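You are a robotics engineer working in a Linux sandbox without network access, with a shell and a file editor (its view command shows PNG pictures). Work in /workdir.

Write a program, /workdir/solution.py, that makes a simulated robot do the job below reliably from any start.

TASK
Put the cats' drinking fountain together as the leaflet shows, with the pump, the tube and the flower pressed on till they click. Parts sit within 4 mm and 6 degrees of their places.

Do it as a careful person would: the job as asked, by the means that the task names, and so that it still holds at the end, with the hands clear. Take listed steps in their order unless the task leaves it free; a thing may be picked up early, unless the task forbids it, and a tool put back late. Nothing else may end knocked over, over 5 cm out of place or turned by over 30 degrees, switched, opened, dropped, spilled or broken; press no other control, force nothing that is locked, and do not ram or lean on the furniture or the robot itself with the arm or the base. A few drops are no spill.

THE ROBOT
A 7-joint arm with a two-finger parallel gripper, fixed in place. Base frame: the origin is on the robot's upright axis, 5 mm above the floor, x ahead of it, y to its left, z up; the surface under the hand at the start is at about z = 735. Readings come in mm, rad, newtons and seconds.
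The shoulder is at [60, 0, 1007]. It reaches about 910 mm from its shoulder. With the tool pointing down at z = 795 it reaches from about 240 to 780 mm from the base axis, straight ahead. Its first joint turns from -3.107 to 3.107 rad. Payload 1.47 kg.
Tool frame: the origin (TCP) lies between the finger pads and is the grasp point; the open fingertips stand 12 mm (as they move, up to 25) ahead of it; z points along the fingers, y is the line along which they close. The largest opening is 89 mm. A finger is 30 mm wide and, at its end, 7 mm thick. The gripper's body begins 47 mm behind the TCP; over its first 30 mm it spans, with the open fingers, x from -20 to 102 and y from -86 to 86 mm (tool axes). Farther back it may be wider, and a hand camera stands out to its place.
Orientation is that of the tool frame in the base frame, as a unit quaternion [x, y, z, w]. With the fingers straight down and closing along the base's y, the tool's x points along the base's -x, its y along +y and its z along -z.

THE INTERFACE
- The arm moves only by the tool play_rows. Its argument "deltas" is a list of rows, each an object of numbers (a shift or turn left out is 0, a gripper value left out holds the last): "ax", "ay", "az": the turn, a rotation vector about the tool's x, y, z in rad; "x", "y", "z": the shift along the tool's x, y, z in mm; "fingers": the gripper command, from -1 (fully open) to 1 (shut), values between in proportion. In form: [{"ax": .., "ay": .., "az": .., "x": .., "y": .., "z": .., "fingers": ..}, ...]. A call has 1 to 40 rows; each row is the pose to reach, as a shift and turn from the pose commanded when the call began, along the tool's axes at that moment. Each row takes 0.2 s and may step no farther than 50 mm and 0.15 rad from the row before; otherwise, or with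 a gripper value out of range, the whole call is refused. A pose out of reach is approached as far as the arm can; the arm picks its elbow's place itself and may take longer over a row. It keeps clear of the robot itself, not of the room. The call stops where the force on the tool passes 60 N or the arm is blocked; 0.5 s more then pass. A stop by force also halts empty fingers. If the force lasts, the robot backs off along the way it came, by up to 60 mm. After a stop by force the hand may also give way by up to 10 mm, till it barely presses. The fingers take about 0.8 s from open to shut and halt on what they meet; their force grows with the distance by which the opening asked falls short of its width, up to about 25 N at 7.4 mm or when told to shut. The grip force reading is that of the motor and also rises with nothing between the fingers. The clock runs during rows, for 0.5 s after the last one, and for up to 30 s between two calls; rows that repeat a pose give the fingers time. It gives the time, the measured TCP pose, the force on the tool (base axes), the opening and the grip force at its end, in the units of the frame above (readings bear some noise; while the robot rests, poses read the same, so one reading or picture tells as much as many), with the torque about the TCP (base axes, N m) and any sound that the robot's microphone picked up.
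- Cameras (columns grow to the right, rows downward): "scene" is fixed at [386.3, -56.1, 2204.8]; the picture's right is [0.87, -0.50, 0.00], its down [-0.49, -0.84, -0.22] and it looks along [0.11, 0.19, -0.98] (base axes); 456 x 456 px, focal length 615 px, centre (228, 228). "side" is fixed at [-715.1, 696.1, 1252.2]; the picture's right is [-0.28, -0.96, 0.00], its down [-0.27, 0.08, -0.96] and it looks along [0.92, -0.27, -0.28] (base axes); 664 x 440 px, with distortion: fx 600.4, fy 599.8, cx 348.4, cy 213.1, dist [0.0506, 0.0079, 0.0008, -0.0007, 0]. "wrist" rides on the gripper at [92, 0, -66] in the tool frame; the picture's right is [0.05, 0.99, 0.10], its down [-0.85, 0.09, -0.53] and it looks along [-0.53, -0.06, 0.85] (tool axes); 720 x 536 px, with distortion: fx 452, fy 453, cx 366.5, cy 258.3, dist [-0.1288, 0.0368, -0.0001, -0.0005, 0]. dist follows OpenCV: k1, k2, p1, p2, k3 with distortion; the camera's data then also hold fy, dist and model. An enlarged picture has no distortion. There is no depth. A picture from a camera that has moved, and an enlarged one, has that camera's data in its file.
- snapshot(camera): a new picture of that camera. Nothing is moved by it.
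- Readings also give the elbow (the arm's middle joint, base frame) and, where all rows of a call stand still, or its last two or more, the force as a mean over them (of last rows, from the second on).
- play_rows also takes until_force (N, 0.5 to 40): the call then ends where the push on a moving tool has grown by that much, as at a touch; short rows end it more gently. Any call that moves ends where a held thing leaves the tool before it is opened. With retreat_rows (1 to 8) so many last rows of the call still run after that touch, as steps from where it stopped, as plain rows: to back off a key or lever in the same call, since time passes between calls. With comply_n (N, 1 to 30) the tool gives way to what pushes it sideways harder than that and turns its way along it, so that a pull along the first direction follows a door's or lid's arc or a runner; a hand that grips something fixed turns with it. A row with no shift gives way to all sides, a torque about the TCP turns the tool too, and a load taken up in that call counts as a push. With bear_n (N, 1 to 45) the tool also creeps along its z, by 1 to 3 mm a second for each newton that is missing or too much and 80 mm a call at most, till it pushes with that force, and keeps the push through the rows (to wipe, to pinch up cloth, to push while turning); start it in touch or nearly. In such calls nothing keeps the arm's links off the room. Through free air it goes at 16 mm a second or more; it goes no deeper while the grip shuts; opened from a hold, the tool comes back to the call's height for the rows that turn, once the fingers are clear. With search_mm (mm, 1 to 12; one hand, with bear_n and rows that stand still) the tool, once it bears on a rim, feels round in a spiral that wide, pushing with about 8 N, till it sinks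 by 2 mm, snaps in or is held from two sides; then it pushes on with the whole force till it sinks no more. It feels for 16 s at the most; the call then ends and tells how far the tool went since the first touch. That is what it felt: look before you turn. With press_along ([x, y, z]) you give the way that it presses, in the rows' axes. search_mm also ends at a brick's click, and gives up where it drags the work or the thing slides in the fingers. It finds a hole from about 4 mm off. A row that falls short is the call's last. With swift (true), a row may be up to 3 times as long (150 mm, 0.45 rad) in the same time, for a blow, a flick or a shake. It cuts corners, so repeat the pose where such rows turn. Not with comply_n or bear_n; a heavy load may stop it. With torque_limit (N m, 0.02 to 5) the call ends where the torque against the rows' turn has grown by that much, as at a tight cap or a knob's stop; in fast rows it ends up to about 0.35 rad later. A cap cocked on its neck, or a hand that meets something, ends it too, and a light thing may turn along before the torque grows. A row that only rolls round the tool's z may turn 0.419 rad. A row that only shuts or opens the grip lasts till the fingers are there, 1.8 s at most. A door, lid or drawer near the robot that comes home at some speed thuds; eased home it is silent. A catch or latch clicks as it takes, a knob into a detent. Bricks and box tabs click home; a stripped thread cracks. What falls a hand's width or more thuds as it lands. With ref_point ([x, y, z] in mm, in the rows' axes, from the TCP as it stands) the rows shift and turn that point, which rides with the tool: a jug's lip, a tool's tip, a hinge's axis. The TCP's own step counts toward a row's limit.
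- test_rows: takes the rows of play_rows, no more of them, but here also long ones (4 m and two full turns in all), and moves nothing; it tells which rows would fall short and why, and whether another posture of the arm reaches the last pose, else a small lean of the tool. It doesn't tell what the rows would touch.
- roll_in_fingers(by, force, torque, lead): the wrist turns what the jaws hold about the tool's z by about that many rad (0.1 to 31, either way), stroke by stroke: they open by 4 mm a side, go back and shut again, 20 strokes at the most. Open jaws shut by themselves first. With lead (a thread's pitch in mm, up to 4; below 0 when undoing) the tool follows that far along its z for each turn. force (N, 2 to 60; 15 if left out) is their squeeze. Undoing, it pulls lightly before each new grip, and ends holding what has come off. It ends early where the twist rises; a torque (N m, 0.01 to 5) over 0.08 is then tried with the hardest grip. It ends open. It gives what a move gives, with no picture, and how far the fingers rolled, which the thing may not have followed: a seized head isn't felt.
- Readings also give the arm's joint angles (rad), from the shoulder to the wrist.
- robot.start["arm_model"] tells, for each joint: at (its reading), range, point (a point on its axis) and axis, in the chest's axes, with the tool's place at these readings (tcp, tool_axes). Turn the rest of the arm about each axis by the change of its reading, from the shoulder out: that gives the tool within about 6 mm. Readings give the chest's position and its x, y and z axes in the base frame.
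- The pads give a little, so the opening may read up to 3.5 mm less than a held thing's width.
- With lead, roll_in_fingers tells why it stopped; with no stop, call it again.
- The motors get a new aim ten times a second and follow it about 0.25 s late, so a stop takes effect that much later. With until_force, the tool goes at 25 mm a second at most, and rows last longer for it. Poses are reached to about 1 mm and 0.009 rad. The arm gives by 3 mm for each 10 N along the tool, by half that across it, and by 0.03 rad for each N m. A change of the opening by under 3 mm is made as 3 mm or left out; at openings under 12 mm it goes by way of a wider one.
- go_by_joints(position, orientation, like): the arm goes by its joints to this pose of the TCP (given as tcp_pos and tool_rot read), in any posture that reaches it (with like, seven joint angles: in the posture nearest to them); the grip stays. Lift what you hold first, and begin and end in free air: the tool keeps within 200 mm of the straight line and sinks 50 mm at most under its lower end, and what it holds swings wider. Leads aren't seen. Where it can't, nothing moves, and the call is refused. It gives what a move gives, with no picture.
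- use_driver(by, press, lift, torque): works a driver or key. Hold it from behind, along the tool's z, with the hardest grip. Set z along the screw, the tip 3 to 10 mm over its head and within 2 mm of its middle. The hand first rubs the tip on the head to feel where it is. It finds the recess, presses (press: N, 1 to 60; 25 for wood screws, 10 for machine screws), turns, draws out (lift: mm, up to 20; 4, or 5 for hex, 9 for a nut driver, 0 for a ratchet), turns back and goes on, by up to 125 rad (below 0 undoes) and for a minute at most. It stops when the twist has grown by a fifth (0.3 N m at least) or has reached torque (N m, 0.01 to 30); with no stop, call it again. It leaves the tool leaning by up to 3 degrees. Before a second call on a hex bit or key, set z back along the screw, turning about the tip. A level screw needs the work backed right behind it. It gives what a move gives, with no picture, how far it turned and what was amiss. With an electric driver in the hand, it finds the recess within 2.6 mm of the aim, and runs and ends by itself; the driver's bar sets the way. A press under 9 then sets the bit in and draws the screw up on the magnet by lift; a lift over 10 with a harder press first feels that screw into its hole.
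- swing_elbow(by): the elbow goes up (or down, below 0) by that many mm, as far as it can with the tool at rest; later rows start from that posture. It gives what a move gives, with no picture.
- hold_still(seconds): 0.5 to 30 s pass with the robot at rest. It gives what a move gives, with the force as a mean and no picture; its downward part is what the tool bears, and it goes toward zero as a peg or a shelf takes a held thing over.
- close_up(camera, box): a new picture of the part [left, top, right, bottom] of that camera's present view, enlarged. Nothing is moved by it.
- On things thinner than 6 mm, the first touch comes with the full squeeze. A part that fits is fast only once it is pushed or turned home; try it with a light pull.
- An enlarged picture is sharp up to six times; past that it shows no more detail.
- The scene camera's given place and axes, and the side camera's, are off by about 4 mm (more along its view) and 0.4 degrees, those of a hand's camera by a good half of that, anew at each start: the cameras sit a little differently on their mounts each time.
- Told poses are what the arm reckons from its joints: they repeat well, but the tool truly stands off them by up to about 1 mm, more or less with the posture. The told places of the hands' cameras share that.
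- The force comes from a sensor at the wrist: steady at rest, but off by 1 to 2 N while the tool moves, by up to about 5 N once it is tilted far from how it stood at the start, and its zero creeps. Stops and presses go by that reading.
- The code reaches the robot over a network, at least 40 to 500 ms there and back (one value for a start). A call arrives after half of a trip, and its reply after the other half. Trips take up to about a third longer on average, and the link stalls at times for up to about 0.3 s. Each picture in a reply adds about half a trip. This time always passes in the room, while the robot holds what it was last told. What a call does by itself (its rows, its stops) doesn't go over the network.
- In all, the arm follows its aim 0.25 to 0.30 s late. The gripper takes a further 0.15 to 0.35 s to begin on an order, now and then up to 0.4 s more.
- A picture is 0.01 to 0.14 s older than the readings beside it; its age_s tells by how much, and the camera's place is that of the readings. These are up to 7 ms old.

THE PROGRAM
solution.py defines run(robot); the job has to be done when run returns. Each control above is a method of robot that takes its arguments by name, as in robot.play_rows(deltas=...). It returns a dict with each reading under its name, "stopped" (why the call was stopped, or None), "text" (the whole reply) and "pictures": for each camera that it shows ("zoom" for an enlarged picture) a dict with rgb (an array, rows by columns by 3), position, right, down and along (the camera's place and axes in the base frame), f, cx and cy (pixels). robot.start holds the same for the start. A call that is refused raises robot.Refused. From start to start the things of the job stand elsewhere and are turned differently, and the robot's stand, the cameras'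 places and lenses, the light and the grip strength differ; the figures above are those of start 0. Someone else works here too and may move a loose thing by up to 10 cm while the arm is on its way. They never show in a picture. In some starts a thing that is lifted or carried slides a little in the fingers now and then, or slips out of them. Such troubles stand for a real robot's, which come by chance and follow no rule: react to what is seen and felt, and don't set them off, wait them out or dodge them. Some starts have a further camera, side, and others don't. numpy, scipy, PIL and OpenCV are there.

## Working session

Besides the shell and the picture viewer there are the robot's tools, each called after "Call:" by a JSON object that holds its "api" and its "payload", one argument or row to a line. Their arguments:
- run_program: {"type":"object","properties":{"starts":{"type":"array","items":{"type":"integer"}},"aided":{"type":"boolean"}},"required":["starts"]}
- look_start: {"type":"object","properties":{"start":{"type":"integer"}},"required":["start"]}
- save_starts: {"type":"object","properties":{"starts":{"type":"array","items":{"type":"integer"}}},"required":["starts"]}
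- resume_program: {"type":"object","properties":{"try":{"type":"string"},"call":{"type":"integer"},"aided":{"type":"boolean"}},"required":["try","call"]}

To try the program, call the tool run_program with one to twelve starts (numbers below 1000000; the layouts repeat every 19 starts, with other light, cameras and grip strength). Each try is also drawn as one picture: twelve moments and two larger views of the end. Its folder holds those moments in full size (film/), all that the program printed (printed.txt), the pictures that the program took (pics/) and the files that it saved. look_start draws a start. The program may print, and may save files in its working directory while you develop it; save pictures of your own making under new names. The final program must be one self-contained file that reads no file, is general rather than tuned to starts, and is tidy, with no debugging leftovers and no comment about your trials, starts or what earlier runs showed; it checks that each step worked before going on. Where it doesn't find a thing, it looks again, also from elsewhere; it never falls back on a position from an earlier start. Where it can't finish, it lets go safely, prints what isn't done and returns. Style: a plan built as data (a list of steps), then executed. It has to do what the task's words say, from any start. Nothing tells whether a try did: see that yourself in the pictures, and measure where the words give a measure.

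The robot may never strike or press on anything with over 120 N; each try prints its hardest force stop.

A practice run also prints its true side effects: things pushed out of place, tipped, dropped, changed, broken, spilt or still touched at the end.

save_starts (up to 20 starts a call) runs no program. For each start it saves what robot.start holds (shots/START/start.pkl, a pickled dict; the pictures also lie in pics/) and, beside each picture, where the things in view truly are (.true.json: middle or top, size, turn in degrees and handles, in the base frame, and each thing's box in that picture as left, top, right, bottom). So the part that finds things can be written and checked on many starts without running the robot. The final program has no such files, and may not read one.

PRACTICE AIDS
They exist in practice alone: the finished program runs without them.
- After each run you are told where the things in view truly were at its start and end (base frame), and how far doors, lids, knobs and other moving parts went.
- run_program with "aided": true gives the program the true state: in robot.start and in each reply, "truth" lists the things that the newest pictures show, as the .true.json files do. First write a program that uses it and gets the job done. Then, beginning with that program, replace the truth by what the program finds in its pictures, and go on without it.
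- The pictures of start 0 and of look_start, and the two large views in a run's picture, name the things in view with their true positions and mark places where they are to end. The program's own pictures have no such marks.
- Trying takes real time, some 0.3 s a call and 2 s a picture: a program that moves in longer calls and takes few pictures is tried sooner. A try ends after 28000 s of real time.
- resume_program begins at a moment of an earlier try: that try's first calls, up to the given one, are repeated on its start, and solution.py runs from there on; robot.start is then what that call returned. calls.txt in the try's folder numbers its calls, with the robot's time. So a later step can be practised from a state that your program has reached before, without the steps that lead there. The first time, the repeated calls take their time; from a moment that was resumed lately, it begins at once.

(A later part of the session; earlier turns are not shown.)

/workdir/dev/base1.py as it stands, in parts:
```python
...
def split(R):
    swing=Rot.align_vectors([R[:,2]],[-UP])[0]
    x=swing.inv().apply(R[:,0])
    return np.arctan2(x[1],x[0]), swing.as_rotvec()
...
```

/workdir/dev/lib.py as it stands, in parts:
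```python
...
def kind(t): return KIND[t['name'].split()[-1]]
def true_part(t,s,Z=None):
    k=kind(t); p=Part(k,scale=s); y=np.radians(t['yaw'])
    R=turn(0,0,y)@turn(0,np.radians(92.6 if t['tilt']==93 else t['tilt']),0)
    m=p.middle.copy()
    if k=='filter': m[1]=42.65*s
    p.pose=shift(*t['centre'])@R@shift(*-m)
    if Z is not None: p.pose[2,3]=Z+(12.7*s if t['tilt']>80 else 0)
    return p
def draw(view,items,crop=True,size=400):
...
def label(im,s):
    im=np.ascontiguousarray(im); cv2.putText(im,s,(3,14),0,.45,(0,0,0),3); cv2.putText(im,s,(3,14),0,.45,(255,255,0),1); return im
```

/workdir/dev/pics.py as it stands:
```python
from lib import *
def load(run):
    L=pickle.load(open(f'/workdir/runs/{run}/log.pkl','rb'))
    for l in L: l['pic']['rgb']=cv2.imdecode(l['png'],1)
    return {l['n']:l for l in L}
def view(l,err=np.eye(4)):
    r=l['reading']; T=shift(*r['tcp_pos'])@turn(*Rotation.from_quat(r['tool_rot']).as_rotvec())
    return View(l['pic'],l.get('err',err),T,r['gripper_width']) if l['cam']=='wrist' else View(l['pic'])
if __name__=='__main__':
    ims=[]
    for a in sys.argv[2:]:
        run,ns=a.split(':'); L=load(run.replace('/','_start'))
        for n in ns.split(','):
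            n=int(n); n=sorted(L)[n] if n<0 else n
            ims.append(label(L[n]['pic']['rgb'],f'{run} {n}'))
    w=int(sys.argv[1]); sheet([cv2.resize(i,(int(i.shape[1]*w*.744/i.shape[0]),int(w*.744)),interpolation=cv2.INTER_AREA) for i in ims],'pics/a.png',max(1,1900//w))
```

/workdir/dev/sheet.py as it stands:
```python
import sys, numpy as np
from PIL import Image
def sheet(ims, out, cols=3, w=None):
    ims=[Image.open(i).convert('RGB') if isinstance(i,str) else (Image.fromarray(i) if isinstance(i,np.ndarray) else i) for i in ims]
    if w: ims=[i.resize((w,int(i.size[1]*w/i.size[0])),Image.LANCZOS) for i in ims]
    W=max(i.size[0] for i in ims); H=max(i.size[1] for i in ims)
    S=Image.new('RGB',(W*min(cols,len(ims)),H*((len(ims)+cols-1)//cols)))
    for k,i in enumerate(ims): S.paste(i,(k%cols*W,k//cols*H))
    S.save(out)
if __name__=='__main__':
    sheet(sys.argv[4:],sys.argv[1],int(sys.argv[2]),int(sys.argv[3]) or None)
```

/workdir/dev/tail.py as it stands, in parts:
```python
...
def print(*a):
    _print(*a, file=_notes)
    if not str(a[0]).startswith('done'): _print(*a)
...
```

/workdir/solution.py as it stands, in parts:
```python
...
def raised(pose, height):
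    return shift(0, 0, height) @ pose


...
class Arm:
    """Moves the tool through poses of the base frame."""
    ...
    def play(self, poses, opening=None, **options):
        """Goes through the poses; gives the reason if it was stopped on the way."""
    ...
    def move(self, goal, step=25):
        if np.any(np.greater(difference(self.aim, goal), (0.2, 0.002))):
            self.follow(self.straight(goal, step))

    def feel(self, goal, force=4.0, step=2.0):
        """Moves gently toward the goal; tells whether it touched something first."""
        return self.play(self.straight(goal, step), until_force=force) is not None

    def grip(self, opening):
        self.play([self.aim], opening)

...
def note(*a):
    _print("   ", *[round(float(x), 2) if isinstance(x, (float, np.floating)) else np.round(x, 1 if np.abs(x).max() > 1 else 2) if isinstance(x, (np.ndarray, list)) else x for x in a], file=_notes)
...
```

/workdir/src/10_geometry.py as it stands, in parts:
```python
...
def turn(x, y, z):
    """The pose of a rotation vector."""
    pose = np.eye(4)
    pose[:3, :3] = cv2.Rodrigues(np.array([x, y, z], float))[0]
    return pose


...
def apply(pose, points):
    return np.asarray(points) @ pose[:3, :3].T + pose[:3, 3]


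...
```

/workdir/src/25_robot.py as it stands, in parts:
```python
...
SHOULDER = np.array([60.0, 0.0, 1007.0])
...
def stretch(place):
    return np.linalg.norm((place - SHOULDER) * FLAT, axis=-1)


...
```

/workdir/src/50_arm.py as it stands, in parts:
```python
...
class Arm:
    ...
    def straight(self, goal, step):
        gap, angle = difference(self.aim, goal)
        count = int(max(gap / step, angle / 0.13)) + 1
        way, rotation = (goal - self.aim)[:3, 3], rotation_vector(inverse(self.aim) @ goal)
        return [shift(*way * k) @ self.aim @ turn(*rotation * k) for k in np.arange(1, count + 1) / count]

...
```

View /workdir/runs/014_start0/film.png

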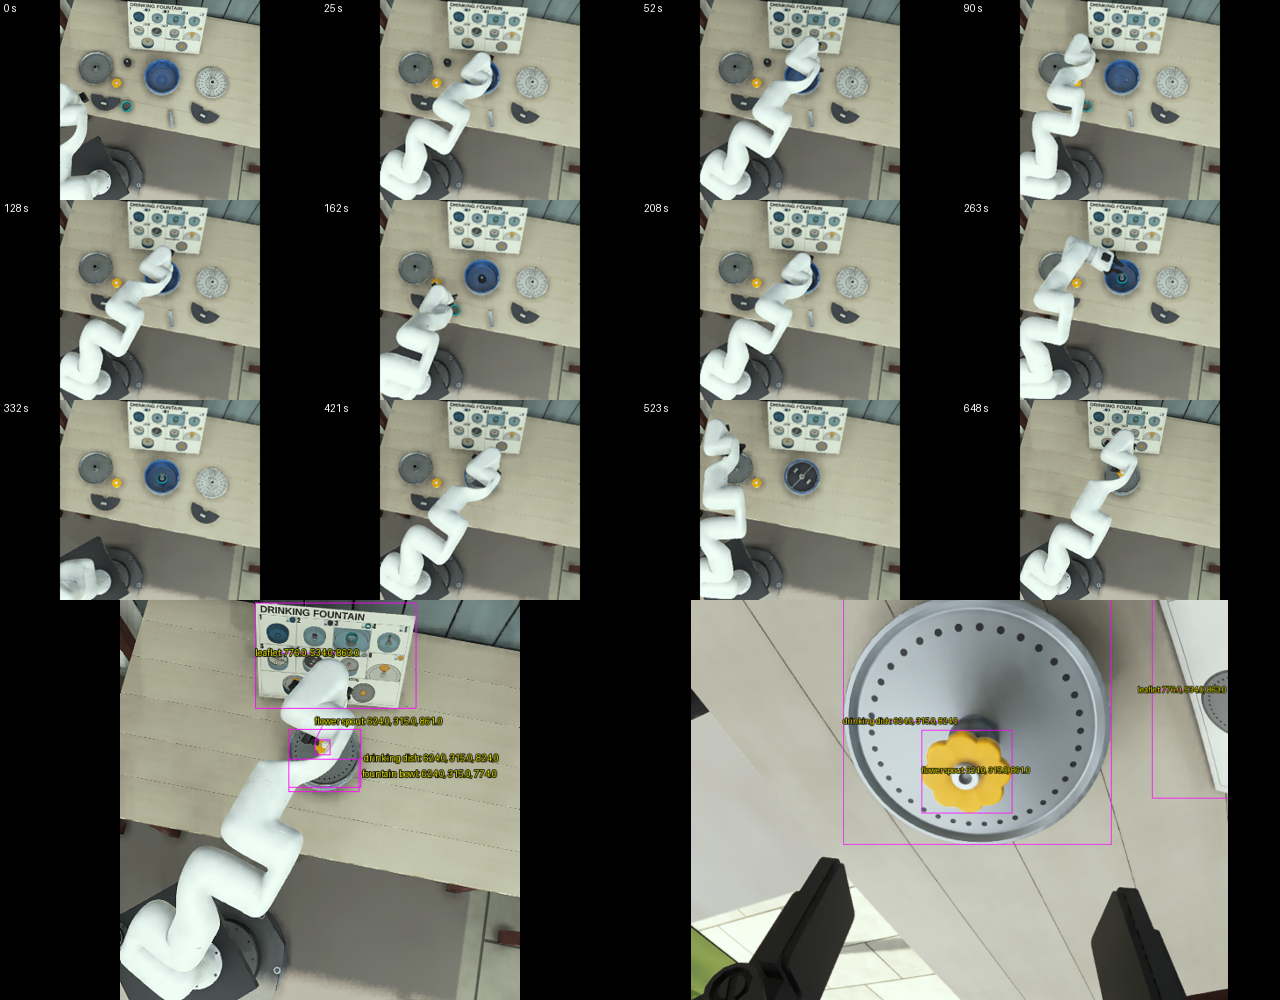

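Call:
{"api": "run_program", "payload": {
  "starts": [1,2,3,6,8,10,15],
  "aided": true
}}

```text
start 1: the program ran to its end; ended at 189 s after 93 calls; force stops 0; side effects: none; picture: runs/015_start1/film.png
truly, at the start (base frame, mm): fountain bowl middle [546.0, 295.0, 788.0], turned -58.0 degrees; sponge sleeve middle [461.0, 134.0, 759.0], turned 166.0 degrees; filter basket middle [796.0, 78.0, 761.0], turned -45.0 degrees; charcoal filter middle [285.0, 343.0, 760.0], turned 136.0 degrees; charcoal filter middle [659.0, -50.0, 760.0], turned -43.0 degrees; drinking dish middle [366.0, 626.0, 763.0], turned 28.0 degrees; fountain pump middle [564.0, 111.0, 770.0], turned -76.0 degrees; riser tube middle [361.0, 252.0, 758.0], turned 40.0 degrees; flower spout middle [291.0, 496.0, 761.0], turned 46.0 degrees
truly, at the end (base frame, mm): fountain bowl middle [603.0, 264.0, 788.0], turned -58.0 degrees; sponge sleeve middle [461.0, 134.0, 759.0], turned 166.0 degrees; filter basket middle [796.0, 78.0, 761.0], turned -45.0 degrees; charcoal filter middle [285.0, 343.0, 760.0], turned 136.0 degrees; charcoal filter middle [659.0, -50.0, 760.0], turned -43.0 degrees; drinking dish middle [366.0, 626.0, 763.0], turned 28.0 degrees; fountain pump middle [564.0, 111.0, 770.0], turned -77.0 degrees; riser tube middle [361.0, 252.0, 758.0], turned 40.0 degrees; flower spout middle [291.0, 496.0, 761.0], turned 46.0 degrees; leaflet middle [809.0, 492.0, 889.0], turned -41.0 degrees
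trouble: the fingertips did not touch where they should
trouble: the fingers did not close on the pump
trouble: the fingers did not close on the pump
trouble: the fingers did not close on the pump
trouble: the fingers did not close on the pump
END seated 1 heard peak 1 N cpu 32

start 2: the program ran to its end; ended at 635 s after 313 calls; force stops 0; side effects: none; picture: runs/015_start2/film.png
truly, at the start (base frame, mm): fountain bowl middle [222.0, 624.0, 781.0], turned -5.0 degrees; sponge sleeve middle [426.0, 436.0, 754.0], turned -91.0 degrees; filter basket middle [541.0, 591.0, 756.0], turned 3.0 degrees; charcoal filter middle [-84.0, 463.0, 755.0], turned -30.0 degrees; charcoal filter middle [588.0, 415.0, 755.0], turned -145.0 degrees; drinking dish middle [-119.0, 709.0, 758.0], turned -8.0 degrees; fountain pump middle [87.0, 408.0, 764.0], turned 116.0 degrees; riser tube middle [273.0, 397.0, 753.0], turned 25.0 degrees; flower spout middle [43.0, 598.0, 756.0], turned -22.0 degrees
truly, at the end (base frame, mm): fountain bowl middle [221.0, 623.0, 781.0], turned -4.0 degrees; sponge sleeve middle [221.0, 623.0, 768.0], turned -105.0 degrees; filter basket middle [221.0, 623.0, 801.0], turned 76.0 degrees; charcoal filter middle [261.0, 612.0, 804.0], turned -105.0 degrees; charcoal filter middle [181.0, 633.0, 804.0], turned 76.0 degrees; drinking dish middle [220.0, 624.0, 828.0], turned 0.0 degrees; fountain pump middle [221.0, 623.0, 772.0], turned 117.0 degrees; riser tube middle [221.0, 623.0, 821.0], turned -179.0 degrees; flower spout middle [221.0, 623.0, 864.0], turned -60.0 degrees; leaflet middle [257.0, 874.0, 875.0], turned 8.0 degrees
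trouble: the basket no longer lies where it did
END seated 9 heard snap snap snap peak 22 N cpu 47

start 3: the program ran to its end; ended at 869 s after 365 calls; force stops 0; side effects: none; picture: runs/015_start3/film.png
truly, at the start (base frame, mm): fountain bowl middle [602.0, 188.0, 768.0], turned -37.0 degrees; sponge sleeve middle [530.0, 50.0, 743.0], turned 16.0 degrees; filter basket middle [443.0, 523.0, 745.0], turned -19.0 degrees; charcoal filter middle [283.0, 394.0, 744.0], turned -51.0 degrees; charcoal filter middle [704.0, -127.0, 744.0], turned -52.0 degrees; drinking dish middle [816.0, 11.0, 747.0], turned 28.0 degrees; fountain pump middle [628.0, -20.0, 753.0], turned 179.0 degrees; riser tube middle [487.0, 311.0, 742.0], turned -62.0 degrees; flower spout middle [625.0, 415.0, 745.0], turned 168.0 degrees
truly, at the end (base frame, mm): fountain bowl middle [605.0, 189.0, 768.0], turned -37.0 degrees; sponge sleeve middle [605.0, 189.0, 756.0], turned 23.0 degrees; filter basket middle [604.0, 190.0, 788.0], turned 24.0 degrees; charcoal filter middle [589.0, 227.0, 795.0], turned 21.0 degrees; charcoal filter middle [619.0, 152.0, 795.0], turned -158.0 degrees; drinking dish middle [816.0, 11.0, 747.0], turned 28.0 degrees; fountain pump middle [605.0, 189.0, 760.0], turned -177.0 degrees; riser tube middle [605.0, 189.0, 807.0], turned -62.0 degrees; flower spout middle [625.0, 415.0, 745.0], turned 168.0 degrees
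#84 t166.9 STOP stopped in row 2: the held thing left the tool; the commanded pose is now the measured one [529.9, 49.1, 767.1] 49.9
trouble: the part slipped out of the fingers
#103 t201.0 STOP stopped in row 1: the held thing left the tool; the commanded pose is now the measured one [530.4, 49.7, 765.2] 49.3
trouble: the part slipped out of the fingers
rearranging tube
trouble: the filter does not sit right
trouble: the filter was not found
trouble: the filter was not found
trouble: the filter was not found
END seated 6 heard snap snap peak 15 N cpu 86

start 6: the program ran to its end; ended at 612 s after 315 calls; force stops 0; side effects: none; picture: runs/015_start6/film.png
truly, at the start (base frame, mm): fountain bowl middle [564.0, 184.0, 790.0], turned -63.0 degrees; sponge sleeve middle [489.0, 25.0, 761.0], turned 154.0 degrees; filter basket middle [412.0, 548.0, 763.0], turned 109.0 degrees; charcoal filter middle [185.0, 379.0, 762.0], turned -67.0 degrees; charcoal filter middle [611.0, -150.0, 762.0], turned -43.0 degrees; drinking dish middle [767.0, 15.0, 765.0], turned 29.0 degrees; fountain pump middle [346.0, 280.0, 771.0], turned 65.0 degrees; riser tube middle [297.0, 187.0, 759.0], turned -147.0 degrees; flower spout middle [346.0, 127.0, 762.0], turned 69.0 degrees
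truly, at the end (base frame, mm): fountain bowl middle [564.0, 184.0, 790.0], turned -64.0 degrees; sponge sleeve middle [564.0, 184.0, 776.0], turned -155.0 degrees; filter basket middle [564.0, 183.0, 813.0], turned 20.0 degrees; charcoal filter middle [579.0, 140.0, 816.0], turned -160.0 degrees; charcoal filter middle [548.0, 226.0, 816.0], turned 20.0 degrees; drinking dish middle [563.0, 184.0, 843.0], turned 34.0 degrees; fountain pump middle [564.0, 184.0, 780.0], turned 55.0 degrees; riser tube middle [564.0, 184.0, 835.0], turned -46.0 degrees; flower spout middle [564.0, 184.0, 883.0], turned 172.0 degrees; leaflet middle [839.0, 312.0, 880.0], turned -56.0 degrees
rearranging tube
END seated 9 heard snap snap snap peak 37 N cpu 52

start 8: the program ran to its end; ended at 991 s after 384 calls; force stops 0; side effects: none; picture: runs/015_start8/film.png
truly, at the start (base frame, mm): fountain bowl middle [685.0, 301.0, 784.0], turned -32.0 degrees; sponge sleeve middle [527.0, 490.0, 758.0], turned -23.0 degrees; filter basket middle [427.0, 570.0, 760.0], turned 32.0 degrees; charcoal filter middle [405.0, 327.0, 759.0], turned -55.0 degrees; charcoal filter middle [759.0, -50.0, 759.0], turned -57.0 degrees; drinking dish middle [931.0, 52.0, 762.0], turned -50.0 degrees; fountain pump middle [631.0, 499.0, 768.0], turned 26.0 degrees; riser tube middle [663.0, 90.0, 757.0], turned -15.0 degrees; flower spout middle [538.0, 187.0, 760.0], turned 78.0 degrees
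truly, at the end (base frame, mm): fountain bowl middle [686.0, 301.0, 784.0], turned -32.0 degrees; sponge sleeve middle [685.0, 302.0, 771.0], turned -11.0 degrees; filter basket middle [685.0, 302.0, 803.0], turned 26.0 degrees; charcoal filter middle [669.0, 339.0, 806.0], turned 26.0 degrees; charcoal filter middle [702.0, 266.0, 806.0], turned -154.0 degrees; drinking dish middle [931.0, 52.0, 762.0], turned -50.0 degrees; fountain pump middle [686.0, 301.0, 775.0], turned 22.0 degrees; riser tube middle [686.0, 301.0, 823.0], turned 117.0 degrees; flower spout middle [538.0, 187.0, 760.0], turned 78.0 degrees
#89 t195.7 STOP stopped in row 2: the held thing left the tool; the commanded pose is now the measured one [524.4, 490.3, 783.5] 49.2
trouble: the part slipped out of the fingers
rearranging tube
#211 t453.3 STOP stopped in row 6: the held thing left the tool; the commanded pose is now the measured one [534.6, 487.6, 850.0] 16.1
trouble: the part slipped out of the fingers
trouble: the filter does not sit right
trouble: the filter was not found
trouble: the filter was not found
trouble: the filter was not found
END seated 6 heard snap snap peak 24 N cpu 94

start 10: the program ran to its end; ended at 157 s after 78 calls; force stops 0; side effects: none; picture: runs/015_start10/film.png
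truly, at the start (base frame, mm): fountain bowl middle [544.0, 265.0, 774.0], turned -35.0 degrees; sponge sleeve middle [517.0, 70.0, 745.0], turned 15.0 degrees; filter basket middle [257.0, 631.0, 747.0], turned -29.0 degrees; charcoal filter middle [176.0, 395.0, 746.0], turned -9.0 degrees; charcoal filter middle [760.0, -26.0, 746.0], turned -55.0 degrees; drinking dish middle [867.0, 206.0, 749.0], turned 160.0 degrees; fountain pump middle [440.0, 162.0, 755.0], turned -160.0 degrees; riser tube middle [347.0, 363.0, 743.0], turned 36.0 degrees; flower spout middle [288.0, 212.0, 746.0], turned -19.0 degrees
truly, at the end (base frame, mm): fountain bowl middle [544.0, 265.0, 774.0], turned -35.0 degrees; sponge sleeve middle [517.0, 70.0, 745.0], turned 15.0 degrees; filter basket middle [257.0, 631.0, 747.0], turned -29.0 degrees; charcoal filter middle [176.0, 395.0, 746.0], turned -9.0 degrees; charcoal filter middle [760.0, -26.0, 746.0], turned -55.0 degrees; drinking dish middle [867.0, 206.0, 749.0], turned 160.0 degrees; fountain pump middle [440.0, 162.0, 755.0], turned -160.0 degrees; riser tube middle [347.0, 363.0, 743.0], turned 36.0 degrees; flower spout middle [288.0, 212.0, 746.0], turned -19.0 degrees
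trouble: the fingers did not close on the pump
trouble: the fingers did not close on the pump
trouble: the fingers did not close on the pump
trouble: the fingers did not close on the pump
END seated 1 heard peak 1 N cpu 24

start 15: the program ran to its end; ended at 415 s after 199 calls; force stops 0; side effects: none; picture: runs/015_start15/film.png
truly, at the start (base frame, mm): fountain bowl middle [362.0, 567.0, 788.0], turned -41.0 degrees; sponge sleeve middle [144.0, 503.0, 761.0], turned -54.0 degrees; filter basket middle [610.0, 283.0, 763.0], turned -69.0 degrees; charcoal filter middle [4.0, 735.0, 762.0], turned -121.0 degrees; charcoal filter middle [496.0, 148.0, 762.0], turned 160.0 degrees; drinking dish middle [235.0, 816.0, 765.0], turned -37.0 degrees; fountain pump middle [320.0, 362.0, 771.0], turned 30.0 degrees; riser tube middle [282.0, 672.0, 759.0], turned -150.0 degrees; flower spout middle [114.0, 604.0, 762.0], turned -67.0 degrees
truly, at the end (base frame, mm): fountain bowl middle [361.0, 567.0, 788.0], turned -41.0 degrees; sponge sleeve middle [354.0, 563.0, 788.0], turned -53.0 degrees; filter basket middle [610.0, 283.0, 763.0], turned -69.0 degrees; charcoal filter middle [4.0, 735.0, 762.0], turned -121.0 degrees; charcoal filter middle [496.0, 148.0, 762.0], turned 160.0 degrees; drinking dish middle [235.0, 816.0, 765.0], turned -37.0 degrees; fountain pump middle [361.0, 567.0, 779.0], turned 32.0 degrees; riser tube middle [282.0, 672.0, 759.0], turned -150.0 degrees; flower spout middle [114.0, 604.0, 762.0], turned -67.0 degrees; leaflet middle [627.0, 685.0, 879.0], turned -42.0 degrees
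#88 t167.7 STOP stopped in row 1: the held thing left the tool; the commanded pose is now the measured one [144.3, 503.7, 778.0] 53.6
trouble: the part slipped out of the fingers
#111 t196.1 STOP stopped in row 7: the held thing left the tool; the commanded pose is now the measured one [360.6, 566.7, 872.1] 52.4
trouble: the part slipped out of the fingers
trouble: the sponge was not found
trouble: the sponge was not found
END seated 2 heard snap thud peak 42 N cpu 77
```

```bash
cd /workdir && ls runs/014_start0 shots/0 shots/0/pics | head -40; cat > dev/t4.py <<'E'
from lib import *
import json
for s in range(19):
    f=glob.glob(f'shots/{s}/pics/*scene.true.json')+glob.glob(f'shots/{s}/*scene.true.json')
    T=json.load(open(f[0]))
    T=T if isinstance(T,list) else T.get('things')
    b=[t for t in T if 'bowl' in t['name']][0]; l=[t for t in T if 'leaflet' in t['name']]
    if s==0: print(l)
    if l:
        l=l[0]; R=turn(0,0,-np.radians(l['yaw']))
        print(s,l['size'],l.get('tilt'),'leaf stretch',round(stretch(np.array(l['centre']))),'sh',apply(R,SHOULDER-l['centre'])[:2].round(), [(kind(t),*apply(R,np.subtract(t['centre'],l['centre']))[:2].round()) for t in T if apply(R,np.subtract(t['centre'],l['centre']))[1]>-300 and t is not l])
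E
python3 dev/t4.py | sed 's/np.float64//g'
```

```text
runs/014_start0:
calls.txt
film
film.png
log.pkl
notes.txt
pics
printed.txt
solution.py

shots/0:
pics
start.pkl

shots/0/pics:
000_scene.json
000_scene.png
000_scene.true.json
000_side.json
000_side.png
000_side.true.json
000_wrist.json
000_wrist.png
000_wrist.true.json
[]
```

```bash
cd /workdir && for s in 1 10; do grep -v "ELBOW\|spot" runs/015_start$s/notes.txt | cut -c1-150 | head -34 | tail -26; done
```

```text
    #22 t58.5 pic wrist
    #25 t66.8 pic wrist
    #28 t70.3 pic wrist
    #30 t74.7 pic wrist
    #33 t80.0 pic wrist
    calibrated 745.66 1.06 [-3.2 -2.7  0.9] [0.92 0.93 0.94 0.93 0.56 0.87 0.88]
    #36 t87.3 pic scene
done: find the parts and measure the bowl
    #38 t97.6 pic wrist
    locate pump 0.88 [564.4 112.  745.7] 0.0
    grip pump 0.98 [-0.   0.  38.4] lean 0.0 0.0
    #41 t103.4 pic wrist
    confirm pump 0.85 [0.09 0.42 0.  ]
    #45 t109.5 pic wrist
    confirm pump 0.79 [ 0.26 -0.94  0.  ]
    gripped pump 46.4 46.81 27.5
    #49 t115.1 pic wrist
    in hand 0.4 0.25 [ 4.9 -3.2 -2.6] [ 0.01  0.33 -0.  ]
trouble: the fingers did not close on the pump
    #53 t122.0 pic wrist
    locate pump 0.92 [565.1 112.  745.7] 0.0
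    grip pump 0.98 [-0.   0.  38.4] lean 0.0 0.0
    #55 t126.8 pic wrist
    confirm pump 0.89 [-0.11  0.18  0.  ]
    #59 t132.8 pic wrist
    confirm pump 0.84 [-0.08 -0.15  0.  ]
    #24 t60.4 pic wrist
    calibrated 732.02 1.07 [-3.3  0.9  0.1] [0.96 0.95 0.92 0.97 0.9  0.84 0.92]
    #26 t66.5 pic scene
done: find the parts and measure the bowl
    #28 t76.4 pic wrist
    locate pump 0.9 [440.9 161.5 732. ] 0.0
    grip pump 0.99 [-0.   0.  38.4] lean 0.0 0.0
    #30 t79.3 pic wrist
    confirm pump 0.9 [-0.02  0.06  0.  ]
    #33 t84.7 pic wrist
    confirm pump 0.84 [0.3  0.03 0.  ]
    gripped pump 46.9 47.06 20.5
    #37 t90.9 pic wrist
    in hand 0.17 0.09 [  4.5 -10.3  -0.6] [ 0.02  0.25 -0.  ]
trouble: the fingers did not close on the pump
    #41 t97.3 pic wrist
    locate pump 0.88 [441.  161.1 732. ] 0.0
    grip pump 0.99 [-0.   0.  38.4] lean 0.0 0.0
    #43 t100.3 pic wrist
    confirm pump 0.9 [-0.09  0.23  0.  ]
    #46 t105.7 pic wrist
    confirm pump 0.82 [0.15 0.17 0.  ]
    gripped pump 46.9 47.06 20.6
    #50 t111.5 pic wrist
    in hand 0.17 0.07 [ 1.6 -0.4 -0.5] [0.03 0.02 0.  ]
trouble: the fingers did not close on the pump
```

```bash
cd /workdir && python3 dev/pics.py 600 015/1:45,49 015/10:37
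```

```text
(no output)
```

View /workdir/pics/a.png

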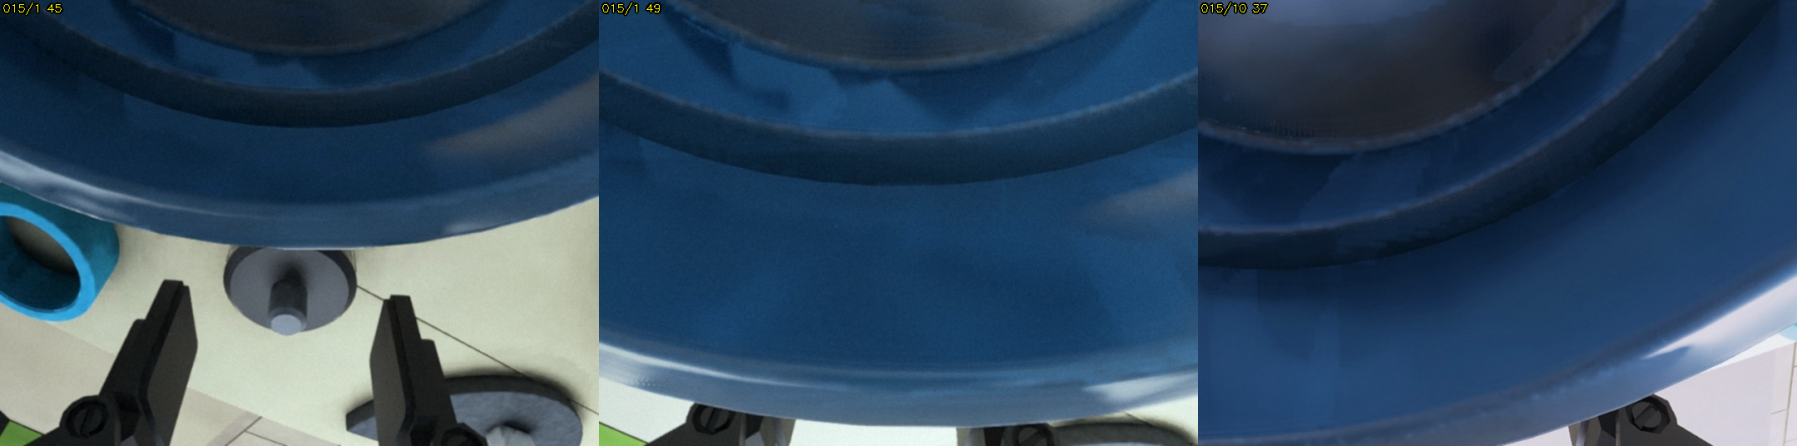

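```bash
cd /workdir && grep -h -A4 "gripped sponge" runs/015_start{2,3,6,8,15}/notes.txt | grep -v " pic \|--" | cut -c1-170; grep -n "" runs/015_start3/calls.txt | sed -n 80,88p | cut -c1-260; for s in 3 8; do grep -v "ELBOW\|spot" runs/015_start$s/notes.txt | grep -A60 "done: lower the basket" | grep -v "confirm\|grip"| cut -c1-150 | head -42; done
```

```text
    gripped sponge 49.9 56.47 0.9
    in hand 0.95 0.9 [-0.02  0.33  0.03] [ 0. -0.  0.]
    in hand 0.95 0.33 [-0.2 -0.7  2. ] [-0.    0.   -0.03]
    gripped sponge 46.7 53.73 12.7
    in hand 0.84 0.38 [-2.6 -0.1  3.8] [ 0.   -0.01  0.01]
#84 t166.9 STOP stopped in row 2: the held thing left the tool; the commanded pose is now the measured one [529.9, 49.1, 767.1] 49.9
trouble: the part slipped out of the fingers
    gripped sponge 44.4 53.73 20.4
    in hand 0.91 0.43 [-1.5  0.5  2.6] [-0.   -0.01 -0.  ]
#103 t201.0 STOP stopped in row 1: the held thing left the tool; the commanded pose is now the measured one [530.4, 49.7, 765.2] 49.3
trouble: the part slipped out of the fingers
    gripped sponge 47.6 53.73 5.3
    in hand 0.94 0.39 [0.4 0.2 1. ] [ 0.    0.01 -0.01]
    in hand 0.9 0.86 [-0.07  0.22 -0.28] [-0.    0.    0.01]
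    gripped sponge 56.0 62.31 2.6
    in hand 0.96 0.51 [-0.6 -0.1  1.2] [ 0.   -0.01 -0.  ]
    in hand 0.97 0.61 [ 0.28 -0.36  0.34] [0. 0. 0.]
    gripped sponge 47.5 53.8 9.5
    in hand 0.94 0.59 [-1.2 -0.1  1.6] [ 0.01 -0.01  0.01]
#89 t195.7 STOP stopped in row 2: the held thing left the tool; the commanded pose is now the measured one [524.4, 490.3, 783.5] 49.2
trouble: the part slipped out of the fingers
    gripped sponge 47.5 53.8 9.5
    in hand 0.95 0.55 [-2.   0.1  1.4] [ 0.   -0.01  0.  ]
    in hand 0.9 0.75 [ 0.73  0.24 -0.24] [-0.01  0.01  0.03]
    gripped sponge 50.0 59.78 2.4
    in hand 0.96 0.73 [ 1.3 -0.2 -1.1] [-0.    0.01 -0.01]
    in hand 0.95 0.26 [ 0.2 -0.3 10.5] [ 0.    0.01 -0.02]
80:80 161.5 s play_rows
81:81 164.3 s play_rows
82:82 165.8 s play_rows
83:83 165.9 s snapshot
84:84 166.9 s play_rows
85:85 168.2 s play_rows
86:86 170.2 s play_rows
87:87 174.7 s play_rows
88:88 175.5 s play_rows
done: lower the basket over the tube
    #230 t440.6 pic wrist
    locate filter 0.97 [252.5 368.3 731.9] 0.0
    #232 t442.9 pic wrist
    #236 t450.1 pic wrist
    #240 t455.6 pic wrist
    in hand 0.88 0.45 [-0.1  0.6  1.1] [ 0.  0. -0.]
    #245 t464.1 pic wrist
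    in hand 0.88 0.83 [-0.52 -0.13 -0.17] [-0.   -0.01 -0.  ]
    guide basket 0.63 [-0.26 -0.67  0.  ] [-0. -0.  0.]
    #248 t467.1 pic wrist
    in hand 0.87 0.71 [-0.42 -0.32 -0.06] [-0.    0.   -0.02]
    lowered filter [0. 0. 0.] True [0.7 0.6 2.6] [-0.1  0.   1. ] 2
    #255 t486.8 pic wrist
    #257 t492.2 pic wrist
    inspect filter 0.65 [-0.4  1.3  3.5] 0.03
done: lay the first filter in the basket
    #260 t497.6 pic wrist
    locate filter 0.92 [ 672.8 -151.7  731.9] 0.0
    #263 t501.6 pic wrist
    #267 t508.7 pic wrist
    #271 t514.2 pic wrist
    in hand 0.9 0.53 [-0.2  0.7  1.2] [-0.  0. -0.]
    #276 t522.5 pic wrist
    in hand 0.9 0.7 [ 0.2  -0.39 -0.37] [ 0.   -0.01  0.  ]
    guide basket 0.74 [ 0.86 -0.11  0.  ] [ 0. -0. -0.]
    #279 t525.3 pic wrist
    in hand 0.93 0.89 [-0.33 -0.28  0.3 ] [-0. -0.  0.]
    lowered filter [0. 0. 0.] True [1.1 0.4 1.8] [-0.1  0.1  1.1] 2
    #286 t541.3 pic wrist
    #288 t546.7 pic wrist
    inspect filter 0.77 [-0.5  1.4  7. ] 0.07
trouble: the filter does not sit right
    #290 t550.1 pic wrist
    locate filter 0.58 [588.6 198.4 731.9] 0.0
    #292 t556.9 pic scene
    #296 t571.8 pic wrist
    locate filter 0.32 [397.2 816.7 731.9] 0.0
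    #299 t585.3 pic scene
    #303 t602.9 pic wrist
    locate filter 0.31 [329.6 761.6 731.9] 0.0
    #306 t616.3 pic scene
done: lower the basket over the tube
    #243 t530.8 pic wrist
    locate filter 0.94 [373.3 305.6 746.9] 0.0
    #245 t533.3 pic wrist
    #249 t541.0 pic wrist
    #253 t547.0 pic wrist
    in hand 0.92 0.48 [-0.75 -0.12  0.9 ] [0.   0.01 0.  ]
    #257 t554.6 pic wrist
    in hand 0.88 0.4 [0.26 0.09 0.59] [-0.   -0.01 -0.01]
    guide basket 0.86 [-0.26 -0.01  0.  ] [ 0.  0. -0.]
    #260 t557.9 pic wrist
    in hand 0.88 0.46 [-0.38 -0.46 -0.33] [0. 0. 0.]
    lowered filter [0. 0. 0.] False [ 0.6  0.3 -1.7] [ 0.2 -0.9  2.2] 2
    #268 t581.3 pic wrist
    #271 t587.2 pic wrist
    inspect filter 0.69 [1.4 0.5 2.1] 0.02
done: lay the first filter in the basket
    #273 t592.4 pic wrist
    locate filter 0.91 [727.  -71.7 746.9] 0.0
    #275 t595.5 pic wrist
    #279 t604.2 pic wrist
    #283 t610.0 pic wrist
    in hand 0.91 0.4 [0.33 0.06 0.88] [-0.    0.01 -0.  ]
    #287 t618.0 pic wrist
    in hand 0.93 0.67 [ 0.34  0.63 -0.86] [ 0.01 -0.01  0.02]
    guide basket 0.81 [-0.33  0.06  0.  ] [ 0.   -0.   -0.01]
    #289 t620.5 pic wrist
    in hand 0.93 0.33 [-0.41 -0.89 -0.84] [-0.   -0.   -0.01]
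    lowered filter [0. 0. 0.] True [0.7  0.53 0.14] [-0.6 -0.3  1.4] 2
    #296 t637.9 pic wrist
    #299 t643.8 pic wrist
    inspect filter 0.8 [0.5 1.  7.1] 0.02
trouble: the filter does not sit right
    #301 t647.3 pic wrist
    locate filter 0.59 [659.1 308.  746.9] 0.0
    #303 t655.3 pic scene
    #306 t670.4 pic wrist
    locate filter 0.29 [316.2 831.2 746.9] 0.0
    #310 t685.6 pic scene
    #314 t703.5 pic wrist
    locate filter 0.31 [314.4 829.6 746.9] 0.0
    #317 t717.8 pic scene
```

```bash
cd /workdir && cat > dev/show.py <<'E'
# show.py size kind run/start:n,n  -> model overlay of the poses known at the NEXT logged picture
from pics import *
ims=[]
for a in sys.argv[3:]:
    run,ns=a.split(':'); L=load(run.replace('/','_start')); K=sorted(L)
    for n in ns.split(','):
        n=int(n); v=view(L[n]); s=L[n]['parts'][0]['scale']
        ts=[t for t in L[n]['truth'] if kind(t) in sys.argv[2].split(',')]
        P=[true_part(t,s) for t in ts]
        print(n,L[n]['table'],s,[(kind(t),t['centre'],t['yaw'],t['tilt']) for t in ts])
        ims.append(label(draw(v,[(p,p.pose,[q for q in P if q is not p]) for p in P],size=int(sys.argv[1])),f'{run} {n}'))
sheet(ims,'pics/a.png',max(1,1900//int(sys.argv[1])))
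E
python3 dev/show.py 620 filter,basket 015/3:245,286,288 015/8:268,296,299
```

```text
245 731.9213601349978 0.9263076380872598 [('basket', [604.0, 189.0, 788.0], 24.0, 0), ('filter', [607.0, 142.0, 875.0], 22.0, 0), ('filter', [704.0, -127.0, 744.0], -52.0, 0)]
286 731.9213601349978 0.9263076380872598 [('basket', [604.0, 190.0, 788.0], 24.0, 0), ('filter', [589.0, 227.0, 795.0], 21.0, 7), ('filter', [619.0, 152.0, 795.0], -158.0, 5)]
288 731.9213601349978 0.9263076380872598 [('basket', [604.0, 190.0, 788.0], 24.0, 0), ('filter', [589.0, 227.0, 795.0], 21.0, 7), ('filter', [619.0, 152.0, 795.0], -158.0, 5)]
268 746.8613601349979 0.9275231713075351 [('basket', [685.0, 302.0, 803.0], 26.0, 0), ('filter', [668.0, 338.0, 806.0], 26.0, 0), ('filter', [759.0, -50.0, 759.0], -57.0, 0)]
296 746.8613601349979 0.9275231713075351 [('basket', [685.0, 302.0, 803.0], 26.0, 0), ('filter', [669.0, 339.0, 806.0], 26.0, 0), ('filter', [702.0, 266.0, 806.0], -154.0, 0)]
299 746.8613601349979 0.9275231713075351 [('basket', [685.0, 302.0, 803.0], 26.0, 0), ('filter', [669.0, 339.0, 806.0], 26.0, 0), ('filter', [702.0, 266.0, 806.0], -154.0, 0)]
```

View /workdir/pics/a.png

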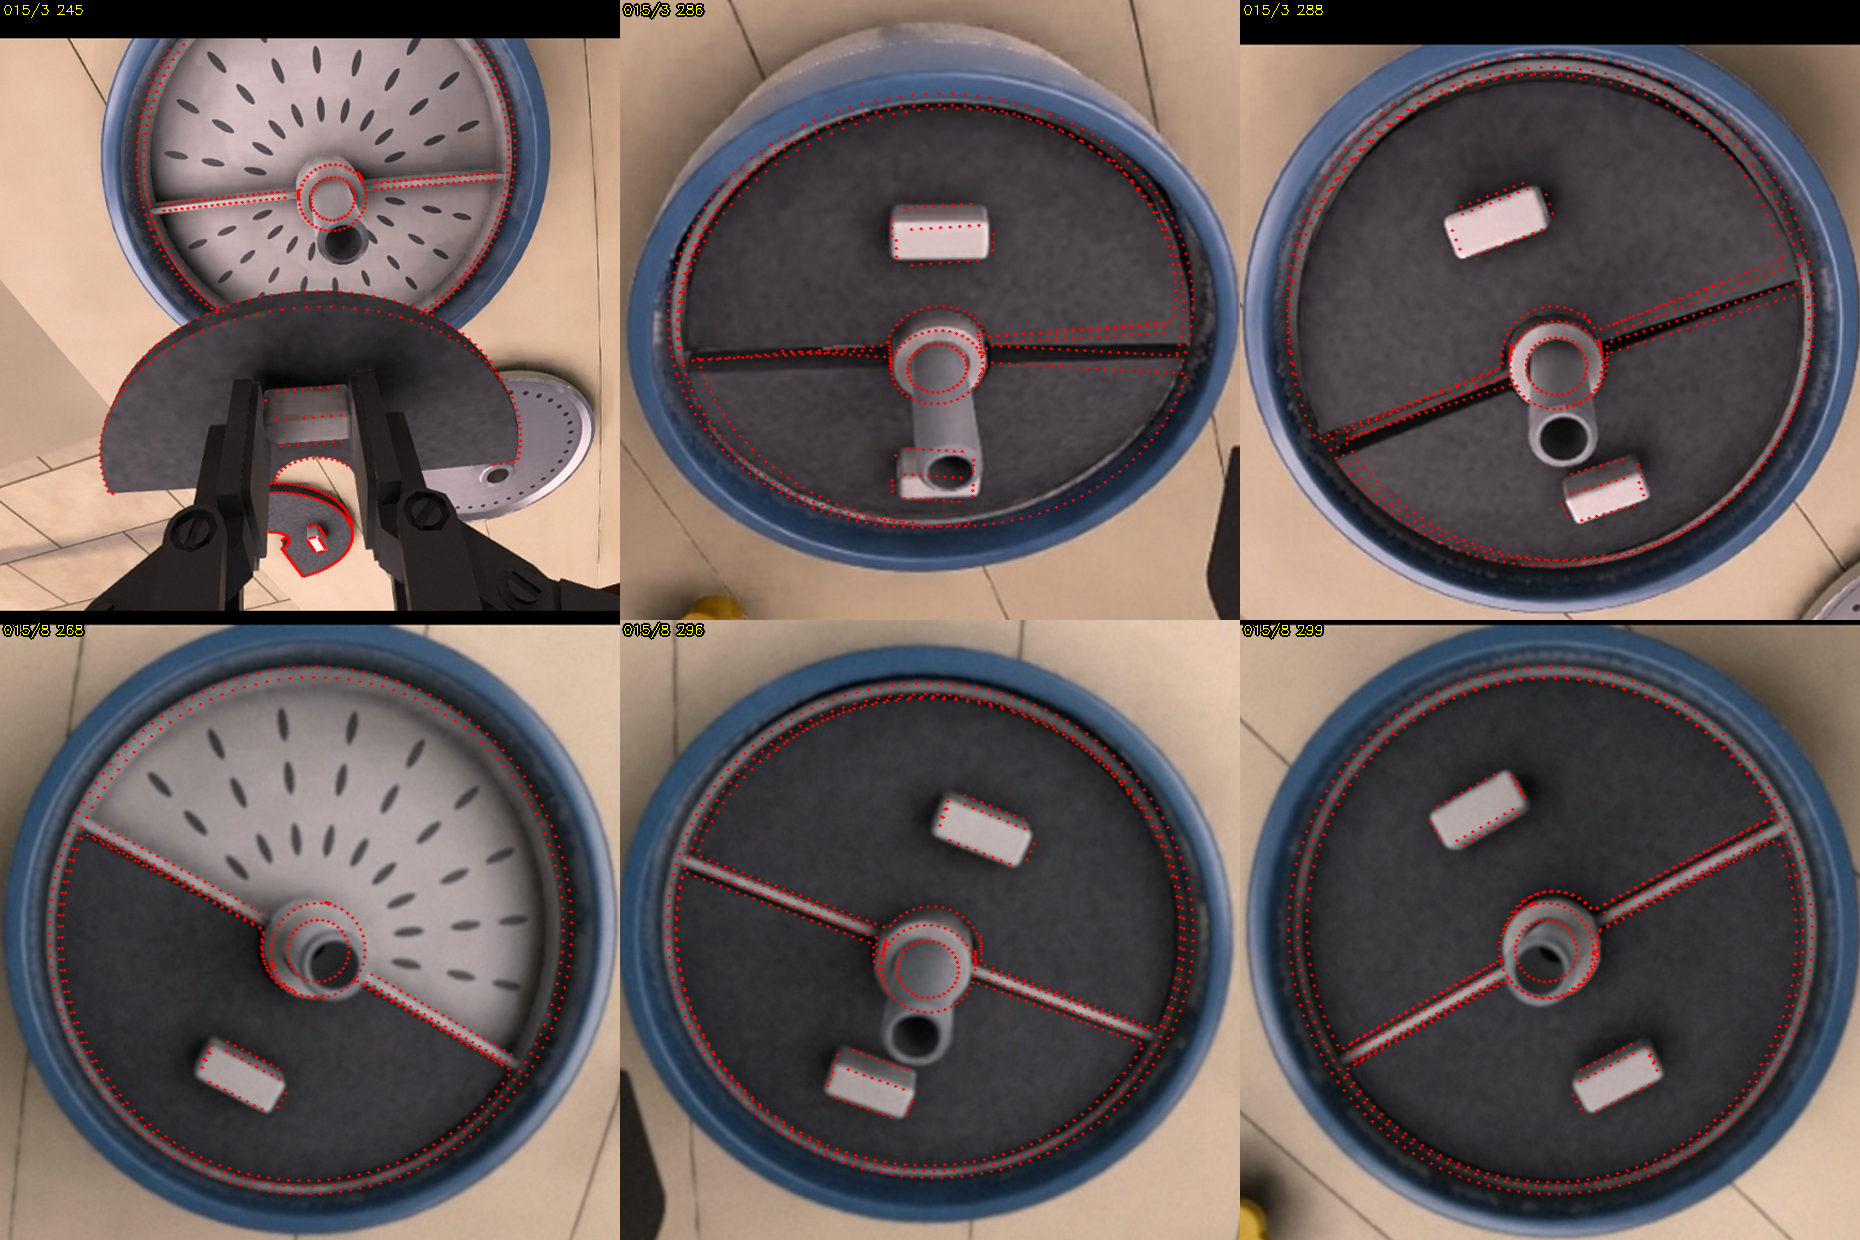

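```bash
cd /workdir && cat > dev/exp.py <<'E'
import glob,sys
s=''.join(open(f).read() for f in sorted(glob.glob('/workdir/src/*.py')))
s+="\nnp.set_printoptions(suppress=True, precision=1, linewidth=200)\ndef note(*a): pass\n"+sys.stdin.read()
open('/workdir/solution.py','w').write(s)
E
python3 dev/exp.py <<'E'
def run(robot):
    arm=Arm(robot); home=arm.pose
    def tr():
        r=robot.snapshot(camera='wrist'); t=[t for t in r['truth'] if 'sleeve' in t['name']][0]; return np.array(t['centre']),t['tilt']
    c0,_=tr(); off=home[:3,3]-c0
    def rd(): return '%.1f/%.1f'%(arm.reading['gripper_width'],arm.reading['finger_force'])
    print('free',rd(),'asked 63.7',off)
    for sq,wait in ((4,0),(4,3),(7,0),(7,3),(7,3),(10,0),(10,3),(14,0),(14,3),(20,3),(53,3)):
        c,_=tr(); g=home.copy(); g[:2,3]=(c+off)[:2]; arm.move(g,5)
        arm.grip(53.7-sq); o=[rd()]
        try:
            for k in range(wait): arm.play([arm.aim]*2); o.append(rd())
            o.append('lift'); arm.feel(raised(arm.aim,20),force=9,step=4); o.append(rd())
            arm.move(raised(arm.aim,20)); o.append(rd()); o.append(tr()[0][2]-c0[2]-(arm.pose-g)[2,3])
            arm.move(raised(g,1),10)
        except Slipped: o+= ['SLIP',rd(),round((arm.pose-g)[2,3],1),tr()[0][2]-c0[2]]; arm.play([arm.aim]*2); o.append(rd())
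        print(sq,*o); arm.grip(66)
E
```

```text
(no output)
```

Call:
{"api": "resume_program", "payload": {
  "try": "015_start3",
  "call": 81,
  "aided": true
}}

```text
start 3: the program crashed; ended at 167 s after 3 calls; force stops 0; side effects: wf sleeve is still touched; picture: runs/016_start3/film.png
truly, at the start (base frame, mm): fountain bowl middle [602.0, 188.0, 768.0], turned -37.0 degrees; sponge sleeve middle [530.0, 50.0, 743.0], turned 16.0 degrees; filter basket middle [443.0, 523.0, 745.0], turned -19.0 degrees; charcoal filter middle [283.0, 394.0, 744.0], turned -51.0 degrees; charcoal filter middle [704.0, -127.0, 744.0], turned -52.0 degrees; drinking dish middle [816.0, 11.0, 747.0], turned 28.0 degrees; fountain pump middle [628.0, -20.0, 753.0], turned 179.0 degrees; riser tube middle [487.0, 311.0, 742.0], turned -62.0 degrees; flower spout middle [625.0, 415.0, 745.0], turned 168.0 degrees
truly, at the end (base frame, mm): fountain bowl middle [603.0, 189.0, 768.0], turned -37.0 degrees; sponge sleeve middle [531.0, 50.0, 743.0], turned 18.0 degrees; filter basket middle [443.0, 523.0, 745.0], turned -19.0 degrees; charcoal filter middle [283.0, 394.0, 744.0], turned -51.0 degrees; charcoal filter middle [704.0, -127.0, 744.0], turned -52.0 degrees; drinking dish middle [816.0, 11.0, 747.0], turned 28.0 degrees; fountain pump middle [603.0, 189.0, 760.0], turned -177.0 degrees; riser tube middle [487.0, 311.0, 742.0], turned -62.0 degrees; flower spout middle [625.0, 415.0, 745.0], turned 168.0 degrees
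free 64.1/0.2 asked 63.7 [-0.1 -1.  20.4]
Traceback (most recent call last):
  File "solution.py", line 1375, in run
    arm.grip(53.7-sq); o=[rd()]
    ~~~~~~~~^^^^^^^^^
  File "solution.py", line 750, in grip
    self.play([self.aim], opening)
    ~~~~~~~~~^^^^^^^^^^^^^^^^^^^^^
  File "solution.py", line 726, in play
    raise Slipped("the part slipped out of the fingers")
<run_path>.Slipped: the part slipped out of the fingers
```

```bash
cd /workdir && python3 dev/exp.py <<'E'
def run(robot):
    arm=Arm(robot); home=arm.pose; o=[]
    play=arm.play
    def p2(*a,**k):
        try: return play(*a,**k)
        except Slipped: o.extend(['SLIP',rd()]); return p2(*a,**k) if len(a[0])<3 else p2(arm.straight(a[0][-1],4),**k)
    arm.play=p2
    def tr():
        r=robot.snapshot(camera='wrist'); t=[t for t in r['truth'] if 'sleeve' in t['name']][0]; return np.array(t['centre']),t['tilt']
    c0,_=tr(); off=home[:3,3]-c0
    def rd(): return '%.1f/%.1f'%(arm.reading['gripper_width'],arm.reading['finger_force'])
    for sq,wait in ((4,0),(4,3),(7,0),(7,3),(7,3),(10,0),(10,3),(14,0),(14,3),(20,3),(53,3)):
        c,_=tr(); g=home.copy(); g[:2,3]=(c+off)[:2]; arm.move(g,5); o.clear()
        arm.grip(53.7-sq); o.append(rd())
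        for k in range(wait): arm.play([arm.aim]*2); o.append(rd())
        o.append('lift'); arm.feel(raised(arm.aim,20),force=9,step=4); o.append(rd())
        arm.move(raised(arm.aim,20)); o.append(rd()); o.append(round(tr()[0][2]-c0[2]-(arm.pose-g)[2,3],1))
        robot.hold_still(seconds=15);o.append(round(tr()[0][2]-c0[2]-(arm.pose-g)[2,3],1))
        arm.feel(raised(g,1),step=4)
        print(sq,*o); arm.grip(66)
E
```

```text
(no output)
```

Call:
{"api": "resume_program", "payload": {
  "try": "015_start3",
  "call": 81,
  "aided": true
}}

```text
start 3: the program ran to its end; ended at 474 s after 135 calls; force stops 0; side effects: the hand isn't clear of wf sleeve; picture: runs/017_start3/film.png
truly, at the start (base frame, mm): fountain bowl middle [602.0, 188.0, 768.0], turned -37.0 degrees; sponge sleeve middle [530.0, 50.0, 743.0], turned 16.0 degrees; filter basket middle [443.0, 523.0, 745.0], turned -19.0 degrees; charcoal filter middle [283.0, 394.0, 744.0], turned -51.0 degrees; charcoal filter middle [704.0, -127.0, 744.0], turned -52.0 degrees; drinking dish middle [816.0, 11.0, 747.0], turned 28.0 degrees; fountain pump middle [628.0, -20.0, 753.0], turned 179.0 degrees; riser tube middle [487.0, 311.0, 742.0], turned -62.0 degrees; flower spout middle [625.0, 415.0, 745.0], turned 168.0 degrees
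truly, at the end (base frame, mm): fountain bowl middle [603.0, 189.0, 768.0], turned -37.0 degrees; sponge sleeve middle [537.0, 45.0, 743.0], turned 18.0 degrees; filter basket middle [443.0, 523.0, 745.0], turned -19.0 degrees; charcoal filter middle [283.0, 394.0, 744.0], turned -51.0 degrees; charcoal filter middle [704.0, -127.0, 744.0], turned -52.0 degrees; drinking dish middle [816.0, 11.0, 747.0], turned 28.0 degrees; fountain pump middle [603.0, 189.0, 760.0], turned -177.0 degrees; riser tube middle [487.0, 311.0, 742.0], turned -62.0 degrees; flower spout middle [625.0, 415.0, 745.0], turned 168.0 degrees
4 SLIP 50.8/3.0 SLIP 51.3/1.2 50.5/1.8 lift 50.5/2.7 50.5/2.5 1.2 1.2
4 50.5/2.4 50.5/3.2 50.5/2.6 50.5/2.5 lift 50.5/2.5 50.5/2.5 0.1 0.1
7 48.1/5.5 lift 48.1/4.6 48.1/5.4 0.1 0.1
7 45.5/19.1 SLIP 49.6/10.6 SLIP 56.0/0.1 47.6/6.1 47.6/5.6 47.6/5.9 lift 47.6/5.1 47.6/5.4 -1.1 -1.1
7 47.6/5.6 47.6/4.9 47.6/4.8 47.6/5.8 lift 47.6/5.2 47.6/5.4 -0.2 -0.2
10 45.5/8.3 lift 45.5/8.3 45.5/8.6 -0.5 -0.5
10 45.5/7.7 45.5/7.7 45.5/8.6 45.5/7.8 lift 45.5/8.0 45.5/8.9 -0.6 -0.6
14 42.9/13.6 lift 42.9/13.4 42.9/13.5 -0.8 -1.8
14 42.9/13.2 42.9/13.2 42.9/14.1 42.9/13.4 lift 42.9/12.7 42.9/13.2 -0.2 -1.2
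20 40.9/19.2 39.1/23.2 39.1/23.5 39.1/23.4 lift 39.1/23.0 39.1/22.8 -0.2 -0.2
53 40.3/26.9 39.1/22.9 39.1/22.9 39.1/22.7 lift 39.1/23.1 39.1/22.8 -0.7 -0.7
```

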